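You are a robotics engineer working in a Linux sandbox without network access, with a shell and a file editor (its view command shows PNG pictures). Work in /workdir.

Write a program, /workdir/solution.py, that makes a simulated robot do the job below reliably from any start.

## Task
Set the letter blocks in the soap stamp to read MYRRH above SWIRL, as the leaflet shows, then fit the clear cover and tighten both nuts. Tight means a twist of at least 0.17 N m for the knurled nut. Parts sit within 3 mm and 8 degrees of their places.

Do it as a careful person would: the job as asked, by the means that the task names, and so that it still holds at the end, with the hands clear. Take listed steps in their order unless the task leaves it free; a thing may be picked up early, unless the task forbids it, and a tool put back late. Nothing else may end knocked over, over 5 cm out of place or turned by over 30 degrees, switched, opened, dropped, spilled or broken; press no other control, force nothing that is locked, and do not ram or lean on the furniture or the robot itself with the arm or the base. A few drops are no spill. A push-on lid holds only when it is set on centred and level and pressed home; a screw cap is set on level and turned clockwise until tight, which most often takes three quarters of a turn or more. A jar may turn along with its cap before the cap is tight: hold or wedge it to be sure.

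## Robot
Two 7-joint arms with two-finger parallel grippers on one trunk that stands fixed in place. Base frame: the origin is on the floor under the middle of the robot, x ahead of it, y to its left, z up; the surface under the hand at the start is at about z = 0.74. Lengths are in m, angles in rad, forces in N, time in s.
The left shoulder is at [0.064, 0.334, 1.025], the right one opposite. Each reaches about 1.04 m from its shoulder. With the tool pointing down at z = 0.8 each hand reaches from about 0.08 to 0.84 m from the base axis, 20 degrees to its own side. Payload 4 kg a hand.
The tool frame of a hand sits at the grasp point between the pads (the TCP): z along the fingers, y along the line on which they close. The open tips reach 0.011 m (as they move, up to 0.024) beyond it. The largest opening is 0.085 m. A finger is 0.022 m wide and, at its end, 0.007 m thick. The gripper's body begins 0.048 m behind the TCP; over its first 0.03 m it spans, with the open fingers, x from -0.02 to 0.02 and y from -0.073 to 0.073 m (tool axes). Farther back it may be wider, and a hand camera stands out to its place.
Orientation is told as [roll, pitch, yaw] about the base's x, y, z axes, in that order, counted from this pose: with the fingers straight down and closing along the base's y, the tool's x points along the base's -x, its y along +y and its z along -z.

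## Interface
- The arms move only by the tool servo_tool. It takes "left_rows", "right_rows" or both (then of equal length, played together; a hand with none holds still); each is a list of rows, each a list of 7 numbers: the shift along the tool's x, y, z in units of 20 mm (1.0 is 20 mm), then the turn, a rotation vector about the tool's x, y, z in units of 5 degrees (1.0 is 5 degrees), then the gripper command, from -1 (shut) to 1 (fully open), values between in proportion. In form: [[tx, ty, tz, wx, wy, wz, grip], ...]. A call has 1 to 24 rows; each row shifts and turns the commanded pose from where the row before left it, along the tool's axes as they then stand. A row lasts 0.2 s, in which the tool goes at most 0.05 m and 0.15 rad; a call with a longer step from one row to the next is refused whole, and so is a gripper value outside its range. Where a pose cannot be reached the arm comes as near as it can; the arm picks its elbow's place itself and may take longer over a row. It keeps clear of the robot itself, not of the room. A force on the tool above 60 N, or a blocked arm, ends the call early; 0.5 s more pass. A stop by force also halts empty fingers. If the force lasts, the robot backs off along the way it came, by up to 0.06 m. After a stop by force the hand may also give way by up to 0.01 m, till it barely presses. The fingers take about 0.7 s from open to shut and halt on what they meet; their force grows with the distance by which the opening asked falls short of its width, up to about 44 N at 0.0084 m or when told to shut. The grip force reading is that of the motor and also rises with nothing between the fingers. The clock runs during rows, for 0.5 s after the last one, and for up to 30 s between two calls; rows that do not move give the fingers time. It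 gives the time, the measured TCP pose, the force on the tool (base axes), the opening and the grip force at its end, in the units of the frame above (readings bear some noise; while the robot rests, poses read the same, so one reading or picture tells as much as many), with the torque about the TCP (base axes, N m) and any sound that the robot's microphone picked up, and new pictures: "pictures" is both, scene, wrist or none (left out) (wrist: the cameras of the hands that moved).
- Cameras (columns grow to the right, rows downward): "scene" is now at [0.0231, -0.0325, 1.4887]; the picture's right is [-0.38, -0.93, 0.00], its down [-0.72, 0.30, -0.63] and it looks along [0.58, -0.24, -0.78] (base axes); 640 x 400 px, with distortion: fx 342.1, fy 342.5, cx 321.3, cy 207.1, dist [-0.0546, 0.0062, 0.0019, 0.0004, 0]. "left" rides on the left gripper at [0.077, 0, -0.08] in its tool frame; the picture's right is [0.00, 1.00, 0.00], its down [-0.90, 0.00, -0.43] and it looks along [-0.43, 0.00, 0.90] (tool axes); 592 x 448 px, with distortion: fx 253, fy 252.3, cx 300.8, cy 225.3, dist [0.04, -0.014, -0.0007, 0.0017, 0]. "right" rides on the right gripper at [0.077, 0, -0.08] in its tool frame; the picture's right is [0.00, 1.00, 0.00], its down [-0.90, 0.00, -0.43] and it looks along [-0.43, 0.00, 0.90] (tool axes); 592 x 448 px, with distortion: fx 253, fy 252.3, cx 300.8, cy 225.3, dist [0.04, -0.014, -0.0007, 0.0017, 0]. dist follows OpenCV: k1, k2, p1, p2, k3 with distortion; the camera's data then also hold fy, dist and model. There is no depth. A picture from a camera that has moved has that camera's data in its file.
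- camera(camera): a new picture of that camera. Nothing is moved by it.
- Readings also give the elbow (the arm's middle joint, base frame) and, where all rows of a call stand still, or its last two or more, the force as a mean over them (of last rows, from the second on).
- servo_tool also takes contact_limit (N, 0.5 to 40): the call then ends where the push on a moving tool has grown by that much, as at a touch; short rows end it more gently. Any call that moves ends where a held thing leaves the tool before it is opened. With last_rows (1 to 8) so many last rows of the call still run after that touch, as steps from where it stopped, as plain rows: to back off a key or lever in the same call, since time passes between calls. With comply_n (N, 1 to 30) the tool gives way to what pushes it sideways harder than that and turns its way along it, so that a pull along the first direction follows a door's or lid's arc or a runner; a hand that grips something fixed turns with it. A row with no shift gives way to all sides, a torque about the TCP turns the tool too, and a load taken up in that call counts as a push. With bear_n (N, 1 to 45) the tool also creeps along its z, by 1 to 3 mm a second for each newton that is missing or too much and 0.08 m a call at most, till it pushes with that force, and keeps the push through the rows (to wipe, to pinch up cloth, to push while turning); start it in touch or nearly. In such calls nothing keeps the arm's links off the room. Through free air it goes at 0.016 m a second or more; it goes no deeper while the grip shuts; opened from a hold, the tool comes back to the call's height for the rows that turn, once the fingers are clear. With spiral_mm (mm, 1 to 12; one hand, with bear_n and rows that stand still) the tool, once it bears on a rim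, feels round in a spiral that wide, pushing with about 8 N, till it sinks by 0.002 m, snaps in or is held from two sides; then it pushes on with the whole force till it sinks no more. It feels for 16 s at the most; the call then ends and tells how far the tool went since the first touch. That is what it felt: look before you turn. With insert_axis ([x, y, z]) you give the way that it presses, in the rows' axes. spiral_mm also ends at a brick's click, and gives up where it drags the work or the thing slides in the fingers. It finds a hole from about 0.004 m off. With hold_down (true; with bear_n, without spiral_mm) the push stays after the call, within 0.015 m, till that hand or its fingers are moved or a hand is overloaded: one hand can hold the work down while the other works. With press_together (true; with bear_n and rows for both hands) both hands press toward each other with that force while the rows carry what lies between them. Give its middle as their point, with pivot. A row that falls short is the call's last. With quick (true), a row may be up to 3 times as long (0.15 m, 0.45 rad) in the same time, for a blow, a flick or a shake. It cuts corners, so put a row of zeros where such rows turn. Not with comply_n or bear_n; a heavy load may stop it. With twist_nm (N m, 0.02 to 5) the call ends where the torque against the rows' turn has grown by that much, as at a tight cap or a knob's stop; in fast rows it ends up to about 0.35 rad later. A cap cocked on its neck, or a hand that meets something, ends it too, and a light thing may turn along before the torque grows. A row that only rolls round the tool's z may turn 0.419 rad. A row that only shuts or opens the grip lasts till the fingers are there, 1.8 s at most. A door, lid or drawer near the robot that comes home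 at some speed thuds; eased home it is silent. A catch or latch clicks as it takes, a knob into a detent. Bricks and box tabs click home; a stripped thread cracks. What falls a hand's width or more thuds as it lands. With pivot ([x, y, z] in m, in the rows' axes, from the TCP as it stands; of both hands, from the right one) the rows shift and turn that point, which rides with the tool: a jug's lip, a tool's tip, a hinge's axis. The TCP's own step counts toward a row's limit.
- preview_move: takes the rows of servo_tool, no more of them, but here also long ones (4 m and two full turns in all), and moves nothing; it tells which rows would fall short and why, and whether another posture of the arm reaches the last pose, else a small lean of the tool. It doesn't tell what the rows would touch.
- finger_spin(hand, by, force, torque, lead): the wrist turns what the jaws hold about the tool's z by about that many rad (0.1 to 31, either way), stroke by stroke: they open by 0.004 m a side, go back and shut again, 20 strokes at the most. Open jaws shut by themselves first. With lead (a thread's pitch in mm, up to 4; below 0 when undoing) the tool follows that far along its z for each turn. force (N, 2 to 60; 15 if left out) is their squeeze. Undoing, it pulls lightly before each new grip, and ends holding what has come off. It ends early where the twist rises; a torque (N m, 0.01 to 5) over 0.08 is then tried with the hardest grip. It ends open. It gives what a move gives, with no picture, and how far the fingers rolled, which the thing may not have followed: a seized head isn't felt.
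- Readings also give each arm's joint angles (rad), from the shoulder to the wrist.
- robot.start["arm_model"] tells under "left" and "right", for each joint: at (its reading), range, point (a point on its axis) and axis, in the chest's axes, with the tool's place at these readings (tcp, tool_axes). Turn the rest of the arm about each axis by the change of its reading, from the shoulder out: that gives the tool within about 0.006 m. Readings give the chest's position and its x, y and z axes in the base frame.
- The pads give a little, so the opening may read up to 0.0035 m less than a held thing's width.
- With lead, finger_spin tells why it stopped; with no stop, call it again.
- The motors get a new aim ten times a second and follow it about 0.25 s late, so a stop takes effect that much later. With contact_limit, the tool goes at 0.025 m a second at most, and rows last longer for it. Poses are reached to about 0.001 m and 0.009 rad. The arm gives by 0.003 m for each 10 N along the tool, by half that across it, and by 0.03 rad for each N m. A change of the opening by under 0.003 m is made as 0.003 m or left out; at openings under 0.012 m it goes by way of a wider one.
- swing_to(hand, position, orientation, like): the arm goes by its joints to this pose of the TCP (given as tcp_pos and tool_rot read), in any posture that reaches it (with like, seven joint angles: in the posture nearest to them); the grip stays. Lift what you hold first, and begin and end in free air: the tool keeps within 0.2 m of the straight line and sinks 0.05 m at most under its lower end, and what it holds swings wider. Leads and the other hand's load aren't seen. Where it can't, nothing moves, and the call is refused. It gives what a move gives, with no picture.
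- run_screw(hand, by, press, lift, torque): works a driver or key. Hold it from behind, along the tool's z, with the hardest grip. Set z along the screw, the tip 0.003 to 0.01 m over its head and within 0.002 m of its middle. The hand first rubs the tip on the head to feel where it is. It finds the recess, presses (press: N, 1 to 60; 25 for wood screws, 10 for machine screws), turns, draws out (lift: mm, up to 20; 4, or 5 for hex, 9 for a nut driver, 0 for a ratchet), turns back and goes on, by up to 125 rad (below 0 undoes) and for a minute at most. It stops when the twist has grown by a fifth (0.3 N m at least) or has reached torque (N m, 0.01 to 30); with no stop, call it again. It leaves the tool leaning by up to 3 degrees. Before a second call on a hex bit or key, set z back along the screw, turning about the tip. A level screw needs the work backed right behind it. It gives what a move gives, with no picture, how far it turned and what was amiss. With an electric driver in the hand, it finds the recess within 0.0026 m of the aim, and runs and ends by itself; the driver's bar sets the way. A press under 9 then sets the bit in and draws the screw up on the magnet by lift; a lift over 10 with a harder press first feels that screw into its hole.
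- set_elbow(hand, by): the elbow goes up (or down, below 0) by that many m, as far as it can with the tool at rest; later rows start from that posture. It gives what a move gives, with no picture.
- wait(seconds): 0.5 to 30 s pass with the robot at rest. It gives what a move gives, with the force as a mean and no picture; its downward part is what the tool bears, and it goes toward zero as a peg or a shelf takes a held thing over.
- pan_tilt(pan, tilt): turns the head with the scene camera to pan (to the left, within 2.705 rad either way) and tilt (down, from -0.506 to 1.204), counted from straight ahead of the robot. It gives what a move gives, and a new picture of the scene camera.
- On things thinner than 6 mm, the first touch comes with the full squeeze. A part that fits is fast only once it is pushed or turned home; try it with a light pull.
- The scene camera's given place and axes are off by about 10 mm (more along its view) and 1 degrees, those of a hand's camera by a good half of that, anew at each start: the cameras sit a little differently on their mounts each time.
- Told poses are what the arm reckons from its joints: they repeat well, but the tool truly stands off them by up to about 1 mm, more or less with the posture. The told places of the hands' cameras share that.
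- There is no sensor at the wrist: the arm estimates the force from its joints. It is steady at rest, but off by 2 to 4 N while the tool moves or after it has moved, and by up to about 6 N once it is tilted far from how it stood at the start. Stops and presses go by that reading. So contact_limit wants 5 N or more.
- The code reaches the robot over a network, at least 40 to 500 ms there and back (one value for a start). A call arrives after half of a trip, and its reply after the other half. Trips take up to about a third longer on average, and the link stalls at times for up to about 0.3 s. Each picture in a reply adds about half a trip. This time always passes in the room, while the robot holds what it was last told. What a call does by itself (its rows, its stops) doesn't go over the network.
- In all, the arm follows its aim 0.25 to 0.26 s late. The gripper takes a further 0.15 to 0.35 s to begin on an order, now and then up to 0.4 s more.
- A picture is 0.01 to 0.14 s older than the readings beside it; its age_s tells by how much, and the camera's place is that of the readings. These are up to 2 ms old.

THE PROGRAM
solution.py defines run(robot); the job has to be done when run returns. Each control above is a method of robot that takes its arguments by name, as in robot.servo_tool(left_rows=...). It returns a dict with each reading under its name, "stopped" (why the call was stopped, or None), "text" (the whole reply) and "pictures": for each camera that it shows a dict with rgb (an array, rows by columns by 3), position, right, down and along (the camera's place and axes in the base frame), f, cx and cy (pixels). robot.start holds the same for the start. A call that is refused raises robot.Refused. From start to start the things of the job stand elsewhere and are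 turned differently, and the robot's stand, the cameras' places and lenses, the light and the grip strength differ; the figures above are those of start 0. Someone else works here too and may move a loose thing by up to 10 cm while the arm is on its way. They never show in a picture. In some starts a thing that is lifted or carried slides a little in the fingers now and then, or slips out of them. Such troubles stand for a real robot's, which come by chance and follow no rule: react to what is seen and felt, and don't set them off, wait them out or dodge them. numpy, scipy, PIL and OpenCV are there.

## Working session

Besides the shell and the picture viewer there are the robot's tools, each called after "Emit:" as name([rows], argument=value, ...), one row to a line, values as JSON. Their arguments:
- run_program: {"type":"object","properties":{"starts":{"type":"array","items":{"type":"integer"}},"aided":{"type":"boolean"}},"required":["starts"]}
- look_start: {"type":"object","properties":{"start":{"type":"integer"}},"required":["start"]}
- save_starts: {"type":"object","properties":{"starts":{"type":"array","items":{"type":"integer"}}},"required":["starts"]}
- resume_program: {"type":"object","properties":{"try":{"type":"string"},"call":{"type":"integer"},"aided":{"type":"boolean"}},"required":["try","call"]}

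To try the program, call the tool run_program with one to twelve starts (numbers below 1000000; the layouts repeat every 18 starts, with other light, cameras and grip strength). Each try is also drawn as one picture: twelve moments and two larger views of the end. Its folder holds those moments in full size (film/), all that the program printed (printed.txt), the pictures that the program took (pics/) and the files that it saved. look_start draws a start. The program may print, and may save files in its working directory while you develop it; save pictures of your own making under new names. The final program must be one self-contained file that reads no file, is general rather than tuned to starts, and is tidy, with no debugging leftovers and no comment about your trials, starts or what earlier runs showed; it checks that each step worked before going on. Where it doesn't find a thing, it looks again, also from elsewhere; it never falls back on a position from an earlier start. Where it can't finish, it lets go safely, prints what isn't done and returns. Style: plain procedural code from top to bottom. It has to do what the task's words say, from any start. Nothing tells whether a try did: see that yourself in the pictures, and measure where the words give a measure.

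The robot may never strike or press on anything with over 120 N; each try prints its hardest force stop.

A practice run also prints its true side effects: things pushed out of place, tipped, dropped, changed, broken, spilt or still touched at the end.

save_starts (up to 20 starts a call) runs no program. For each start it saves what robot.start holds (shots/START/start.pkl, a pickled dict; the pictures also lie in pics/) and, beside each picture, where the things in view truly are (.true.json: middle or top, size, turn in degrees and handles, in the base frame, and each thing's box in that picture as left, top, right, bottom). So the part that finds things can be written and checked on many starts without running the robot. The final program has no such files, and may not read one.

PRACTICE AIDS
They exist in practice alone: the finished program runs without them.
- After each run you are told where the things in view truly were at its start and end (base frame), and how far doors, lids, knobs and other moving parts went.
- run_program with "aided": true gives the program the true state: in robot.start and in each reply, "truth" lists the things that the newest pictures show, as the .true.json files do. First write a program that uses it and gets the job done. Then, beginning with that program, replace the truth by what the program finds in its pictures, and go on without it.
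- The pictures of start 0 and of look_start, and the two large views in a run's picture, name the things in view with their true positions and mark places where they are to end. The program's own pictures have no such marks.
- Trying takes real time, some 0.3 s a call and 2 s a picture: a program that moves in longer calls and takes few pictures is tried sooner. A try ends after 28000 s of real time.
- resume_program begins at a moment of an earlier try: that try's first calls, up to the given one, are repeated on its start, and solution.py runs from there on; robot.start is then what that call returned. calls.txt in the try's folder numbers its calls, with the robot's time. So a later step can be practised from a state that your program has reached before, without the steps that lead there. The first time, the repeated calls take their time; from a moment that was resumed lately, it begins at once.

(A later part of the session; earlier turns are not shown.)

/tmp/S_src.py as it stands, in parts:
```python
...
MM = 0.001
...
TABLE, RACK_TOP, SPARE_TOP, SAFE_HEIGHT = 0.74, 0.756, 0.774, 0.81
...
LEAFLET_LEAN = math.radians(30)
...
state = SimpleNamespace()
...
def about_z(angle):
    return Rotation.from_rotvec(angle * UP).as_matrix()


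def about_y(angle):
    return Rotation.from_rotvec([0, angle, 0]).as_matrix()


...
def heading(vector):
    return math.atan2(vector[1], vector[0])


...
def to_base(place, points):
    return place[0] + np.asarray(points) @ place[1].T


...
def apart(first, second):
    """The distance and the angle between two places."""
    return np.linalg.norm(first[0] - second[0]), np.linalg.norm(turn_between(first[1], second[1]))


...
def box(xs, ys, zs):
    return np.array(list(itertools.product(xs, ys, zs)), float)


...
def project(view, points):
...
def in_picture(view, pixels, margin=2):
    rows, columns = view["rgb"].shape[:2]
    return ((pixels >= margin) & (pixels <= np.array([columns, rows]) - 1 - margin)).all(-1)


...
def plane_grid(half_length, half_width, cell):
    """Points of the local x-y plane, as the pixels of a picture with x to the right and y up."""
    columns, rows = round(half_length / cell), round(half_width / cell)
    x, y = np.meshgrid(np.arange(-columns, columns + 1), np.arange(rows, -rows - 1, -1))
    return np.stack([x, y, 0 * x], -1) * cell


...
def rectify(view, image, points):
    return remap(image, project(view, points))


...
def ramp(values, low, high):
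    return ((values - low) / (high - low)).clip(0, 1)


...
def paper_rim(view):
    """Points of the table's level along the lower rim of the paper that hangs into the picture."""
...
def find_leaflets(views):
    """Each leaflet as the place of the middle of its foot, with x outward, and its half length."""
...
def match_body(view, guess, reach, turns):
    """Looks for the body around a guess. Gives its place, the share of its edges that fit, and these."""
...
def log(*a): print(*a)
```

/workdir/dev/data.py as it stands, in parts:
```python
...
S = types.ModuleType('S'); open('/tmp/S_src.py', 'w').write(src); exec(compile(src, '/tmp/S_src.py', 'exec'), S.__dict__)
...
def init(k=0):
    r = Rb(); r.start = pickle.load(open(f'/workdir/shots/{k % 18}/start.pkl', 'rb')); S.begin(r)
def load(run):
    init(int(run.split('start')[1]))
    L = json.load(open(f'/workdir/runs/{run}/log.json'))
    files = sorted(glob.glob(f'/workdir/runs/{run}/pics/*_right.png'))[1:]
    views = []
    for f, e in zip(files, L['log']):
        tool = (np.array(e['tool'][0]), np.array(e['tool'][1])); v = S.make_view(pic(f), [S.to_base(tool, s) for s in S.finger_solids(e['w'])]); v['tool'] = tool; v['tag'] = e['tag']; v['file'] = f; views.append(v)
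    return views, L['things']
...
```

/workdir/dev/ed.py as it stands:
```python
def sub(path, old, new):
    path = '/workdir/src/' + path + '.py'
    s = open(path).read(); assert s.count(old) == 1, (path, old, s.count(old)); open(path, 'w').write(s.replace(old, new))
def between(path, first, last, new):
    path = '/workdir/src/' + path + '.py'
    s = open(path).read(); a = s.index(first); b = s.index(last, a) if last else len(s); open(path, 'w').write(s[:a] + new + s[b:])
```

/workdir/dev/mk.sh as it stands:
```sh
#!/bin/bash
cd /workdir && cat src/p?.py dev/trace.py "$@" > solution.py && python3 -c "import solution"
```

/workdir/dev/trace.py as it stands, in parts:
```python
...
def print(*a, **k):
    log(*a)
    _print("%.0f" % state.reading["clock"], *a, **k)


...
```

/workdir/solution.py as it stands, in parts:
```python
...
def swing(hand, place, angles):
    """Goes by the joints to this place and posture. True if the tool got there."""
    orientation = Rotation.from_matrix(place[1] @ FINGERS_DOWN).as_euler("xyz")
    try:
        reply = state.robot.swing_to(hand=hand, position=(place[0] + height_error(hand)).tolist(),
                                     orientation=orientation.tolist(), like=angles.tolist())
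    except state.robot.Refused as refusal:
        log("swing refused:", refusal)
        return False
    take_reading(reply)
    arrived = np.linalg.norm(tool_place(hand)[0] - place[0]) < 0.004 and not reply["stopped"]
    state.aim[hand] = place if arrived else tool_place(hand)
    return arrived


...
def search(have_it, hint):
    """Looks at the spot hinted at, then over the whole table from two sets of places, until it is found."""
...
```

```bash
cd /workdir/dev && cat > e1.py <<'EOF'
from ed import sub, between
between('p3', 'def paper_rim(view):', 'def find_leaflets', '''def paper_rim(view):
    """Points at the back of the table where its plain grey gives way to plain white paper."""
    grid = plane_grid(0.12, 0.27, MM)[::3] + [0.82, view["position"][1], TABLE]
    before, near, far, after = (rectify(view, view["rgb"], grid + [shift * MM, 0, 0]) for shift in (-4, -1, 1, 4))
    step = (far - near).mean(2)
    steepest = step >= cv2.dilate(step, np.ones((1, 9), np.uint8))
    plain = np.maximum(np.ptp(before, axis=2), np.ptp(after, axis=2)) < 0.17
    whiter = (before.mean(2) > 0.55) & (after.mean(2) > np.maximum(0.95, 1.15 * before.mean(2)))
    return grid[steepest & plain & whiter & in_picture(view, project(view, grid), 6)]


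''')
sub('p3', '''along = np.sort(local[np.abs(local[:, 0] - depth) < 6 * MM, 1])
        run = max(np.split(along, np.flatnonzero(np.diff(along) > 0.09) + 1), key=len)''', '''along = np.sort(local[np.abs(local[:, 0] - depth) < 5 * MM, 1])
        run = max(np.split(along, np.flatnonzero(np.diff(along) > 0.035) + 1), key=len)''')
sub('p3', '''(local[:, 1] < run[0] - 0.09) | (local[:, 1] > run[-1] + 0.09)''', '''(local[:, 1] < run[0] - 0.035) | (local[:, 1] > run[-1] + 0.035)''')
sub('p2', '''            "darkness": -np.log(view["rgb"].mean(2) + 0.15),
            "paper": ramp(-warm, -0.2, -0.14) * np.maximum(ramp(light, 1.0, 1.2) * ramp(warm, 0.0, 0.03),
                                                           ramp(light, 1.25, 1.35))}''', '''            "darkness": -np.log(view["rgb"].mean(2) + 0.15)}''')
sub('p6', '''    solids = [to_base(foot, box((0,), (-half, half), (0, 0.1)) @ about_y(LEAFLET_LEAN).T) for foot, half in state.leaflets]
''', '''    lean = about_y(LEAFLET_LEAN)
    solids = [to_base(foot, box((0,), (-half, half), (0, 0.1)) @ lean.T) for foot, half in state.leaflets]
''')
EOF
python3 e1.py && cat > t66.py <<'EOF'
from data import *
init(0); MM=0.001
D=pickle.load(open('/tmp/leaf.pkl','rb'))
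for run,V in D.items():
    V=[{k:(x.astype(np.float32) if k=='rgb' else x) for k,x in v.items() if k!='materials'} for v in V]
    print(run[-2:].ljust(3),' '.join('%.3f[%.2f,%.2f]%+.1f'%(f[0][0],f[0][1]-h,f[0][1]+h,np.degrees(S.heading(f[1][:,0]))) for f,h in sorted(S.find_leaflets(V),key=lambda f:f[0][0][1])))
EOF
python3 t66.py; grep -n '"paper"' ../src/*.py; awk 'length>120{print FILENAME": "FNR": "length}' ../src/*.py
```

```text
18  0.777[-0.46,-0.04]+0.5 0.774[0.12,0.23]-1.5
t0  0.901[-0.57,-0.50]-6.5 0.777[-0.46,-0.04]+0.5 0.775[0.12,0.23]-1.5
36  0.776[-0.46,-0.04]+0.0 0.776[0.12,0.23]-3.0
19  0.829[-0.51,-0.08]+0.5 0.825[0.12,0.23]-3.0
t1  0.830[-0.51,-0.08]+0.5 0.825[0.12,0.23]-0.5
37  0.830[-0.52,-0.09]+0.5 0.825[0.12,0.23]-0.5
20  0.769[-0.58,-0.14]-1.0 0.774[0.01,0.23]+0.5
t2  0.769[-0.58,-0.14]-1.0 0.902[-0.11,-0.07]-9.5 0.775[0.01,0.23]+0.0
38  0.769[-0.58,-0.14]-1.0 0.777[0.01,0.23]-0.5
t3  0.766[-0.55,-0.11]-1.0 0.776[0.07,0.23]+1.0
21  0.766[-0.55,-0.11]-1.0 0.775[0.07,0.23]+1.0
39  0.766[-0.55,-0.11]-1.0 0.775[0.07,0.23]+1.0
t4  0.752[-0.64,-0.21]+3.0 0.775[0.01,0.23]+1.0
22  0.753[-0.64,-0.21]+3.5 0.777[0.01,0.23]+1.5
40  0.753[-0.64,-0.21]+3.5 0.774[0.01,0.23]+1.0
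23  0.816[-0.56,-0.12]+1.0 0.746[-0.08,-0.02]-3.0 0.823[0.02,0.22]-0.5
t5  0.816[-0.57,-0.13]+1.0 0.747[-0.08,-0.03]-1.0 0.827[0.01,0.23]-2.0
41  0.816[-0.56,-0.13]+0.5 0.826[0.01,0.23]-1.5
t6  0.771[-0.43,-0.00]+0.5 0.779[0.17,0.24]-2.5
24  0.901[-0.51,-0.46]-1.5 0.774[-0.42,-0.00]+0.0 0.778[0.17,0.23]-1.5
t7  0.789[-0.66,-0.24]+0.5 0.776[0.02,0.23]-1.5
25  0.790[-0.66,-0.24]-0.5 0.777[0.01,0.23]-1.5
t8  0.822[-0.49,-0.05]-3.5 0.827[0.17,0.23]+2.5
26  0.822[-0.49,-0.05]-3.0 0.825[0.17,0.23]+5.5
27  0.898[-0.58,-0.50]+7.5 0.758[-0.44,-0.01]-8.0 0.776[0.17,0.23]+3.0
t9  0.913[-0.58,-0.49]+1.5 0.759[-0.43,-0.01]-8.5 0.776[0.17,0.22]+3.5
28  0.740[-0.59,-0.52]-10.5 0.885[-0.48,-0.06]-2.0 0.879[0.17,0.20]-8.0
11  0.831[-0.50,-0.07]-0.5 0.830[0.12,0.23]-4.0
29  0.700[-0.57,-0.53]-9.5 0.830[-0.50,-0.06]-0.5 0.828[0.12,0.23]-3.5
12  0.776[-0.55,-0.11]+3.5 0.775[0.17,0.24]+3.5
30  0.777[-0.54,-0.10]+3.0 0.777[0.17,0.23]+3.5
13  0.768[-0.50,-0.06]+1.5 0.774[0.17,0.23]+3.5
31  0.767[-0.50,-0.06]+1.5 0.775[0.17,0.23]+3.0
14  0.829[-0.55,-0.11]-1.0 0.826[0.07,0.23]-2.0
32  0.830[-0.55,-0.12]-3.5 0.836[0.06,0.23]-4.0
15  0.764[-0.53,-0.09]-2.5 0.774[0.07,0.23]+1.0
33  0.765[-0.53,-0.09]-2.5 0.775[0.07,0.23]+1.0
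16  0.812[-0.41,0.02]-5.5 0.826[0.17,0.23]-5.5
34  0.811[-0.41,0.01]-5.5 0.823[0.16,0.23]-4.0
17  0.784[-0.58,-0.14]-2.0 0.778[0.12,0.23]-4.0
35  0.784[-0.58,-0.14]-1.5 0.775[0.12,0.23]-3.5
../src/p3.py: 182: 121
../src/p4.py: 130: 162
../src/p7.py: 100: 145
```

```bash
cd /workdir/dev && cat > t67.py <<'EOF'
from data import *
init(0); MM=0.001
D=pickle.load(open('/tmp/leaf.pkl','rb'))
ims=[]
for key,i in (('start5',0),('start28',2),('start29',2),('start9',2)):
    run=[r for r in D if r.endswith(key)][0]
    V=[{k:(x.astype(np.float32) if k=='rgb' else x) for k,x in v.items() if k!='materials'} for v in D[run]]
    v=V[i]; im=(v['rgb']*150).clip(0,255).astype(np.uint8).copy()
    for p in S.project(v,S.paper_rim(v)): cv2.circle(im,tuple(np.round(p).astype(int)),1,(255,0,0),-1)
    ims.append(im[:300])
cv2.imwrite('/tmp/v.png',np.vstack([np.hstack(ims[:2]),np.hstack(ims[2:])])[...,::-1])
EOF
python3 t67.py
```

```text
(no output)
```

View /tmp/v.png

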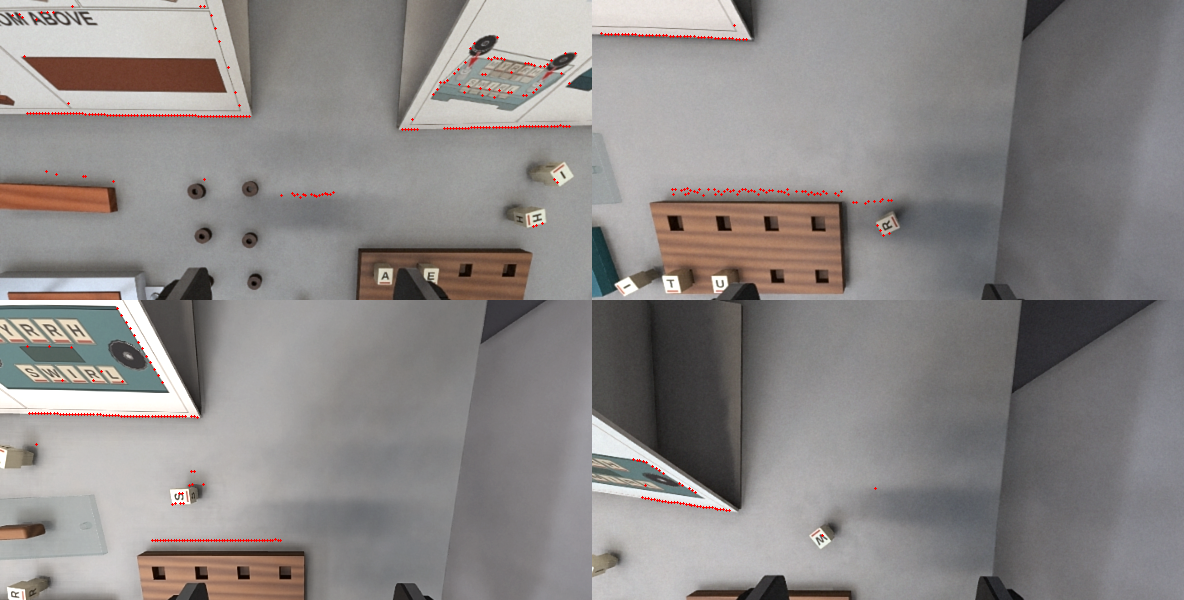

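```bash
cd /workdir/dev && cat > e2.py <<'EOF'
from ed import sub, between
between('p3', 'def paper_rim(view):', 'def find_leaflets', '''def paper_rim(view):
    """Points at the back of the table where its plain grey gives way sharply to plain white paper."""
    grid = plane_grid(0.12, 0.27, MM)[::3] + [0.82, view["position"][1], TABLE]
    colours = np.array([rectify(view, view["rgb"], grid + [shift * MM, 0, 0]) for shift in (-4, -1, 1, 4)])
    before, near, far, after = colours.mean(3)
    sharp = far - near >= np.maximum(cv2.dilate(far - near, np.ones((1, 9), np.uint8)), 0.42 * (after - before))
    plain = np.ptp(colours[[0, 3]], axis=3).max(0) < 0.17
    whiter = (before > 0.55) & (after > np.maximum(0.95, 1.15 * before))
    return grid[sharp & plain & whiter & in_picture(view, project(view, grid), 6)]


''')
EOF
python3 e2.py; python3 t66.py
```

```text
18  0.777[-0.46,-0.04]+0.5 0.774[0.12,0.23]-1.5
t0  0.901[-0.57,-0.50]-6.5 0.777[-0.46,-0.04]+0.5 0.775[0.12,0.23]-3.0
36  0.776[-0.46,-0.04]+0.0 0.776[0.12,0.23]-3.0
19  0.829[-0.51,-0.08]+0.5 0.825[0.12,0.23]-3.0
t1  0.830[-0.51,-0.08]+0.5 0.825[0.12,0.23]-0.5
37  0.830[-0.52,-0.09]+0.5 0.825[0.12,0.23]-0.5
20  0.769[-0.58,-0.14]-1.0 0.774[0.01,0.23]+0.5
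t2  0.769[-0.58,-0.14]-1.0 0.902[-0.11,-0.07]-9.5 0.775[0.01,0.23]+0.0
38  0.769[-0.58,-0.14]-1.0 0.777[0.01,0.23]-0.5
t3  0.766[-0.55,-0.11]-1.0 0.776[0.07,0.23]+1.0
21  0.766[-0.55,-0.11]-1.0 0.775[0.07,0.23]+1.0
39  0.766[-0.55,-0.11]-1.0 0.775[0.07,0.23]+1.0
t4  0.752[-0.64,-0.21]+3.0 0.775[0.01,0.23]+1.0
22  0.753[-0.64,-0.21]+3.5 0.777[0.01,0.23]+1.5
40  0.753[-0.64,-0.21]+3.5 0.774[0.01,0.23]+1.0
23  0.816[-0.56,-0.12]+1.0 0.823[0.02,0.22]-0.5
t5  0.816[-0.57,-0.13]+1.0 0.827[0.01,0.23]-2.0
41  0.816[-0.56,-0.13]+0.5 0.826[0.01,0.23]-1.5
t6  0.771[-0.43,-0.00]+0.5 0.779[0.17,0.24]-5.5
24  0.900[-0.50,-0.46]-8.0 0.774[-0.42,-0.00]+0.0 0.777[0.17,0.22]+10.5
t7  0.789[-0.66,-0.24]+0.5 0.776[0.02,0.23]-1.5
25  0.790[-0.66,-0.24]-0.5 0.777[0.01,0.23]-1.5
t8  0.822[-0.49,-0.05]-3.5 0.827[0.17,0.23]+2.5
26  0.822[-0.49,-0.05]-3.0 0.825[0.17,0.23]+5.5
27  0.898[-0.58,-0.50]+7.5 0.758[-0.44,-0.01]-8.5 0.776[0.17,0.23]+3.0
t9  0.913[-0.58,-0.49]+1.5 0.759[-0.43,-0.01]-8.5 0.776[0.17,0.22]+3.5
28  0.885[-0.48,-0.06]-2.0 0.879[0.17,0.20]-8.0
11  0.831[-0.50,-0.07]-0.5 0.830[0.12,0.23]-4.0
29  0.830[-0.50,-0.06]-0.5 0.828[0.12,0.23]-3.5
12  0.775[-0.54,-0.11]+3.0 0.775[0.17,0.24]+3.0
30  0.777[-0.54,-0.10]+3.0 0.777[0.17,0.23]+3.5
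13  0.768[-0.50,-0.06]+1.5 0.774[0.17,0.23]+3.5
31  0.768[-0.50,-0.06]+1.5 0.775[0.17,0.23]+3.0
14  0.829[-0.55,-0.11]-1.0 0.826[0.07,0.23]-2.0
32  0.830[-0.55,-0.12]-3.5 0.836[0.06,0.23]-4.0
15  0.764[-0.53,-0.09]-2.5 0.774[0.07,0.23]+1.0
33  0.765[-0.53,-0.09]-2.5 0.775[0.07,0.23]+1.0
16  0.812[-0.41,0.02]-5.5 0.826[0.17,0.23]-5.5
34  0.811[-0.41,0.01]-5.5 0.823[0.16,0.23]+5.0
17  0.784[-0.58,-0.14]-2.0 0.778[0.12,0.23]-3.5
35  0.784[-0.58,-0.14]-1.5 0.775[0.12,0.23]-3.5
```

```bash
cd /workdir/dev && cat > e3.py <<'EOF'
from ed import sub, between
between('p3', '''        if len(run) < 12 or run[-1]''', '''    return leaflets''', '''        if len(run) < 12 or run[-1] - run[0] < 0.03:
            points = points[~on_line]
            continue
        middle = about_z(angle) @ [depth, (run[0] + run[-1]) / 2, TABLE]
        leaflets.append(((middle, about_z(angle)), (run[-1] - run[0]) / 2))
        points = points[(local[:, 1] < run[0] - 0.06) | (local[:, 1] > run[-1] + 0.06)]
''')
EOF
python3 e3.py; time python3 t66.py | awk 'NF!=3'; sed -n 68,104p ../src/p3.py
```

```text
t0  0.905[-0.58,-0.52]+9.5 0.777[-0.46,-0.04]+0.5 0.775[0.12,0.23]-3.0


# ---------------------------------------------------------------- the leaflets

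def paper_rim(view):
    """Points at the back of the table where its plain grey gives way sharply to plain white paper."""
    grid = plane_grid(0.12, 0.27, MM)[::3] + [0.82, view["position"][1], TABLE]
    colours = np.array([rectify(view, view["rgb"], grid + [shift * MM, 0, 0]) for shift in (-4, -1, 1, 4)])
    before, near, far, after = colours.mean(3)
    sharp = far - near >= np.maximum(cv2.dilate(far - near, np.ones((1, 9), np.uint8)), 0.42 * (after - before))
    plain = np.ptp(colours[[0, 3]], axis=3).max(0) < 0.17
    whiter = (before > 0.55) & (after > np.maximum(0.95, 1.15 * before))
    return grid[sharp & plain & whiter & in_picture(view, project(view, grid), 6)]


def find_leaflets(views):
    """Each leaflet as the place of the middle of its foot, with x outward, and its half length."""
    points, leaflets = np.array([point for view in views for point in paper_rim(view)]), []
    while len(points) > 12:
        lines = []
        for angle in np.radians(np.arange(-12, 12.1, 0.5)):
            depths = points @ about_z(angle)[:, 0]
            near = np.abs(depths[:, None] - depths) < 3 * MM
            lines.append((near.sum(1).max(), angle, near[near.sum(1).argmax()]))
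        _, angle, on_line = max(lines, key=lambda line: line[0])
        local = points @ about_z(angle)
        depth = np.median(local[on_line, 0])
        along = np.sort(local[np.abs(local[:, 0] - depth) < 5 * MM, 1])
        run = max(np.split(along, np.flatnonzero(np.diff(along) > 0.035) + 1), key=len)
        if len(run) < 12 or run[-1] - run[0] < 0.03:
            points = points[~on_line]
            continue
        middle = about_z(angle) @ [depth, (run[0] + run[-1]) / 2, TABLE]
        leaflets.append(((middle, about_z(angle)), (run[-1] - run[0]) / 2))
        points = points[(local[:, 1] < run[0] - 0.06) | (local[:, 1] > run[-1] + 0.06)]
    return leaflets

real	0m4.878s
user	0m4.695s
sys	0m0.384s
```

```bash
cd /workdir && grep -n '\blog(' src/*.py | grep -v 'np.log' | cut -c1-150; cat > dev/final.py <<'EOF'
"""Builds the clean solution from src."""
import ast, glob, re, sys
text = ''.join(open(f).read() for f in sorted(glob.glob('/workdir/src/p?.py')))
lines = [l for l in text.split('\n') if not re.match(r'\s*(best.score > 0.62 and )?log\(', l)]
text = '\n'.join(lines).replace(' as refusal:', ':').rstrip('\n') + '\n'
tree = ast.parse(text)
assert not re.search(r'(?<![.\w])log\(', text)
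for i, l in enumerate(text.split('\n'), 1):
    if len(l) > 120 or l != l.rstrip(): print('style', i, len(l))
used = {n.id for n in ast.walk(tree) if isinstance(n, ast.Name) and isinstance(n.ctx, ast.Load)}
for node in tree.body:
    if isinstance(node, (ast.FunctionDef, ast.ClassDef)) and node.name not in used and node.name != 'run': print('unused', node.name)
    if isinstance(node, ast.Assign):
        for n in ast.walk(node):
            if isinstance(n, ast.Name) and isinstance(n.ctx, ast.Store) and n.id not in used: print('unused const', n.id)
    if isinstance(node, (ast.Import, ast.ImportFrom)):
        for a in node.names:
            if (a.asname or a.name) not in used: print('unused import', a.name)
    if isinstance(node, ast.FunctionDef):
        loads = {n.id for n in ast.walk(node) if isinstance(n, ast.Name) and isinstance(n.ctx, ast.Load)}
        stores = {n.id for n in ast.walk(node) if isinstance(n, ast.Name) and isinstance(n.ctx, ast.Store)}
        args = {a.arg for a in node.args.args}
        for name in (stores | args) - loads - {'_'}: print('unused variable', node.name, name)
open(sys.argv[1] if len(sys.argv) > 1 else '/workdir/solution.py', 'w').write(text)
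print(len(text.split('\n')), 'lines')
EOF
python3 dev/final.py /tmp/final.py; dev/mk.sh; tail -3 solution.py
```

```text
src/p1.py:338:        log("swing refused:", refusal)
src/p3.py:183:    log("calibrate", len(seen), np.percentile(np.abs(misfits(values)), 85).round(2), (state.camera_offset / MM).round(1))
src/p4.py:130:    best.score > 0.62 and log("nut", best.place[0].round(4), best.rest, round(np.degrees(heading(best.place[1][:, 0]))), [round(float(n.
src/p5.py:148:    log("refit", round(share, 2), len(edges[0]), np.round(apart(body, before), 4))
src/p6.py:157:        log("carried", count, len(way), ((tool_place()[0] - here[0]) / MM).round(1), round(angle, 3), now.round(1))
src/p6.py:177:    log("high carry")
src/p6.py:359:    log("pinched", tool_place()[0].round(4), opening())
src/p6.py:386:            log("pinch", tool[0].round(4), np.degrees(yaw_and_lean(tool[1])[0]).round(), width)
src/p6.py:445:    log("stray", peak.round(3), density.max().round(2))
src/p7.py:26:        log("above", ((tool_place()[0] - state.aim["right"][0]) / MM).round(1))
src/p7.py:28:    log("down", ((tool_place()[0] - tool[0]) / MM).round(1), state.reading["right_wrist_force"])
src/p7.py:32:        log("spiral", ((tool_place()[0] - tool[0]) / MM).round(1))
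src/p7.py:39:    log("check", slot, block and (block.letter, round(block.score, 2), (to_local(seat, block.place[0]) / MM).round(1)))
src/p7.py:100:    log("cover", round(score, 2), (to_local(cover_place(state.body), place[0]) / MM).round(1), apart(place, cover_place(state.body))[1].
src/p7.py:142:    log("left", opening("left"), state.reading["left_wrist_force"], state.reading["left_grasp_force"])
src/p7.py:159:    log("spin", reply.get("fingers rolled"), reply["stopped"], tool_place()[0], joints("right")[6], opening())
unused variable refit_body edges
2017 lines
def glide(*places, hand="right", **k):
    _glides.append((_sys._getframe(1).f_code.co_name, round(float(places[-1][0][2] - state.aim[hand][0][2]), 3)))
    return _glide2(*places, hand=hand, **k)
```

```bash
cd /workdir/dev && python3 - <<'EOF'
from ed import sub
sub('p5','''    body, share, edges = match_body(view, before, 8 * MM, range(-6, 7, 3))
    log("refit", round(share, 2), len(edges[0]), np.round(apart(body, before), 4))''','''    body, share, _ = match_body(view, before, 8 * MM, range(-6, 7, 3))
    log("refit", round(share, 2), np.round(apart(body, before), 4))''')
EOF
cd /workdir; python3 dev/final.py /tmp/final.py; dev/mk.sh; cat dev/sumr.py dev/tr.sh
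```

```text
2017 lines
"""sumr.py NNN: the unusual lines of the traces of a run"""
import sys, glob, re
for d in sorted(glob.glob(f'/workdir/runs/{sys.argv[1]}_start*'), key=lambda d: int(d.split('start')[-1])):
    L = open(d + '/trace.txt').read().splitlines()
    print('==', d.split('/')[-1], 'spirals', sum(' spiral ' in l for l in L), 'high', sum('high carry' in l for l in L), 'put_downs', sum('>put_down' in l for l in L))
    for l in L:
        if any(w in l for w in ('Trying', 'STOPPED', 'SOUND', 'Not done', '>rescue', '>raise_up', '>unscrew', 'refused', '>search', 'While', 'SWING', 'ELBOW', 'travel with')):
            print('  ', l[:190])
        if ' things ' in l and not l.split('things ')[1].startswith('HILMRRRSWY') or ' things ' in l and l.count('upright') != 3 or ' things ' in l and l.count('(') != 3:
            print('  ', l[:190])
#!/bin/bash
# tr.sh [run]: the main lines of the newest trace
r=${1:-$(ls -d /workdir/runs/* | tail -1 | xargs basename)}
grep -v " refit\| spin \| carried\|[0-9] nut \[\|find_stamp\|>move_stamp\| above \| check \|>tighten_nut\|>set_block\|>fit_cover" /workdir/runs/$r/trace.txt | cut -c1-${2:-120} | sed 's/Trying again to/RETRY/; s/  */ /g'
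```

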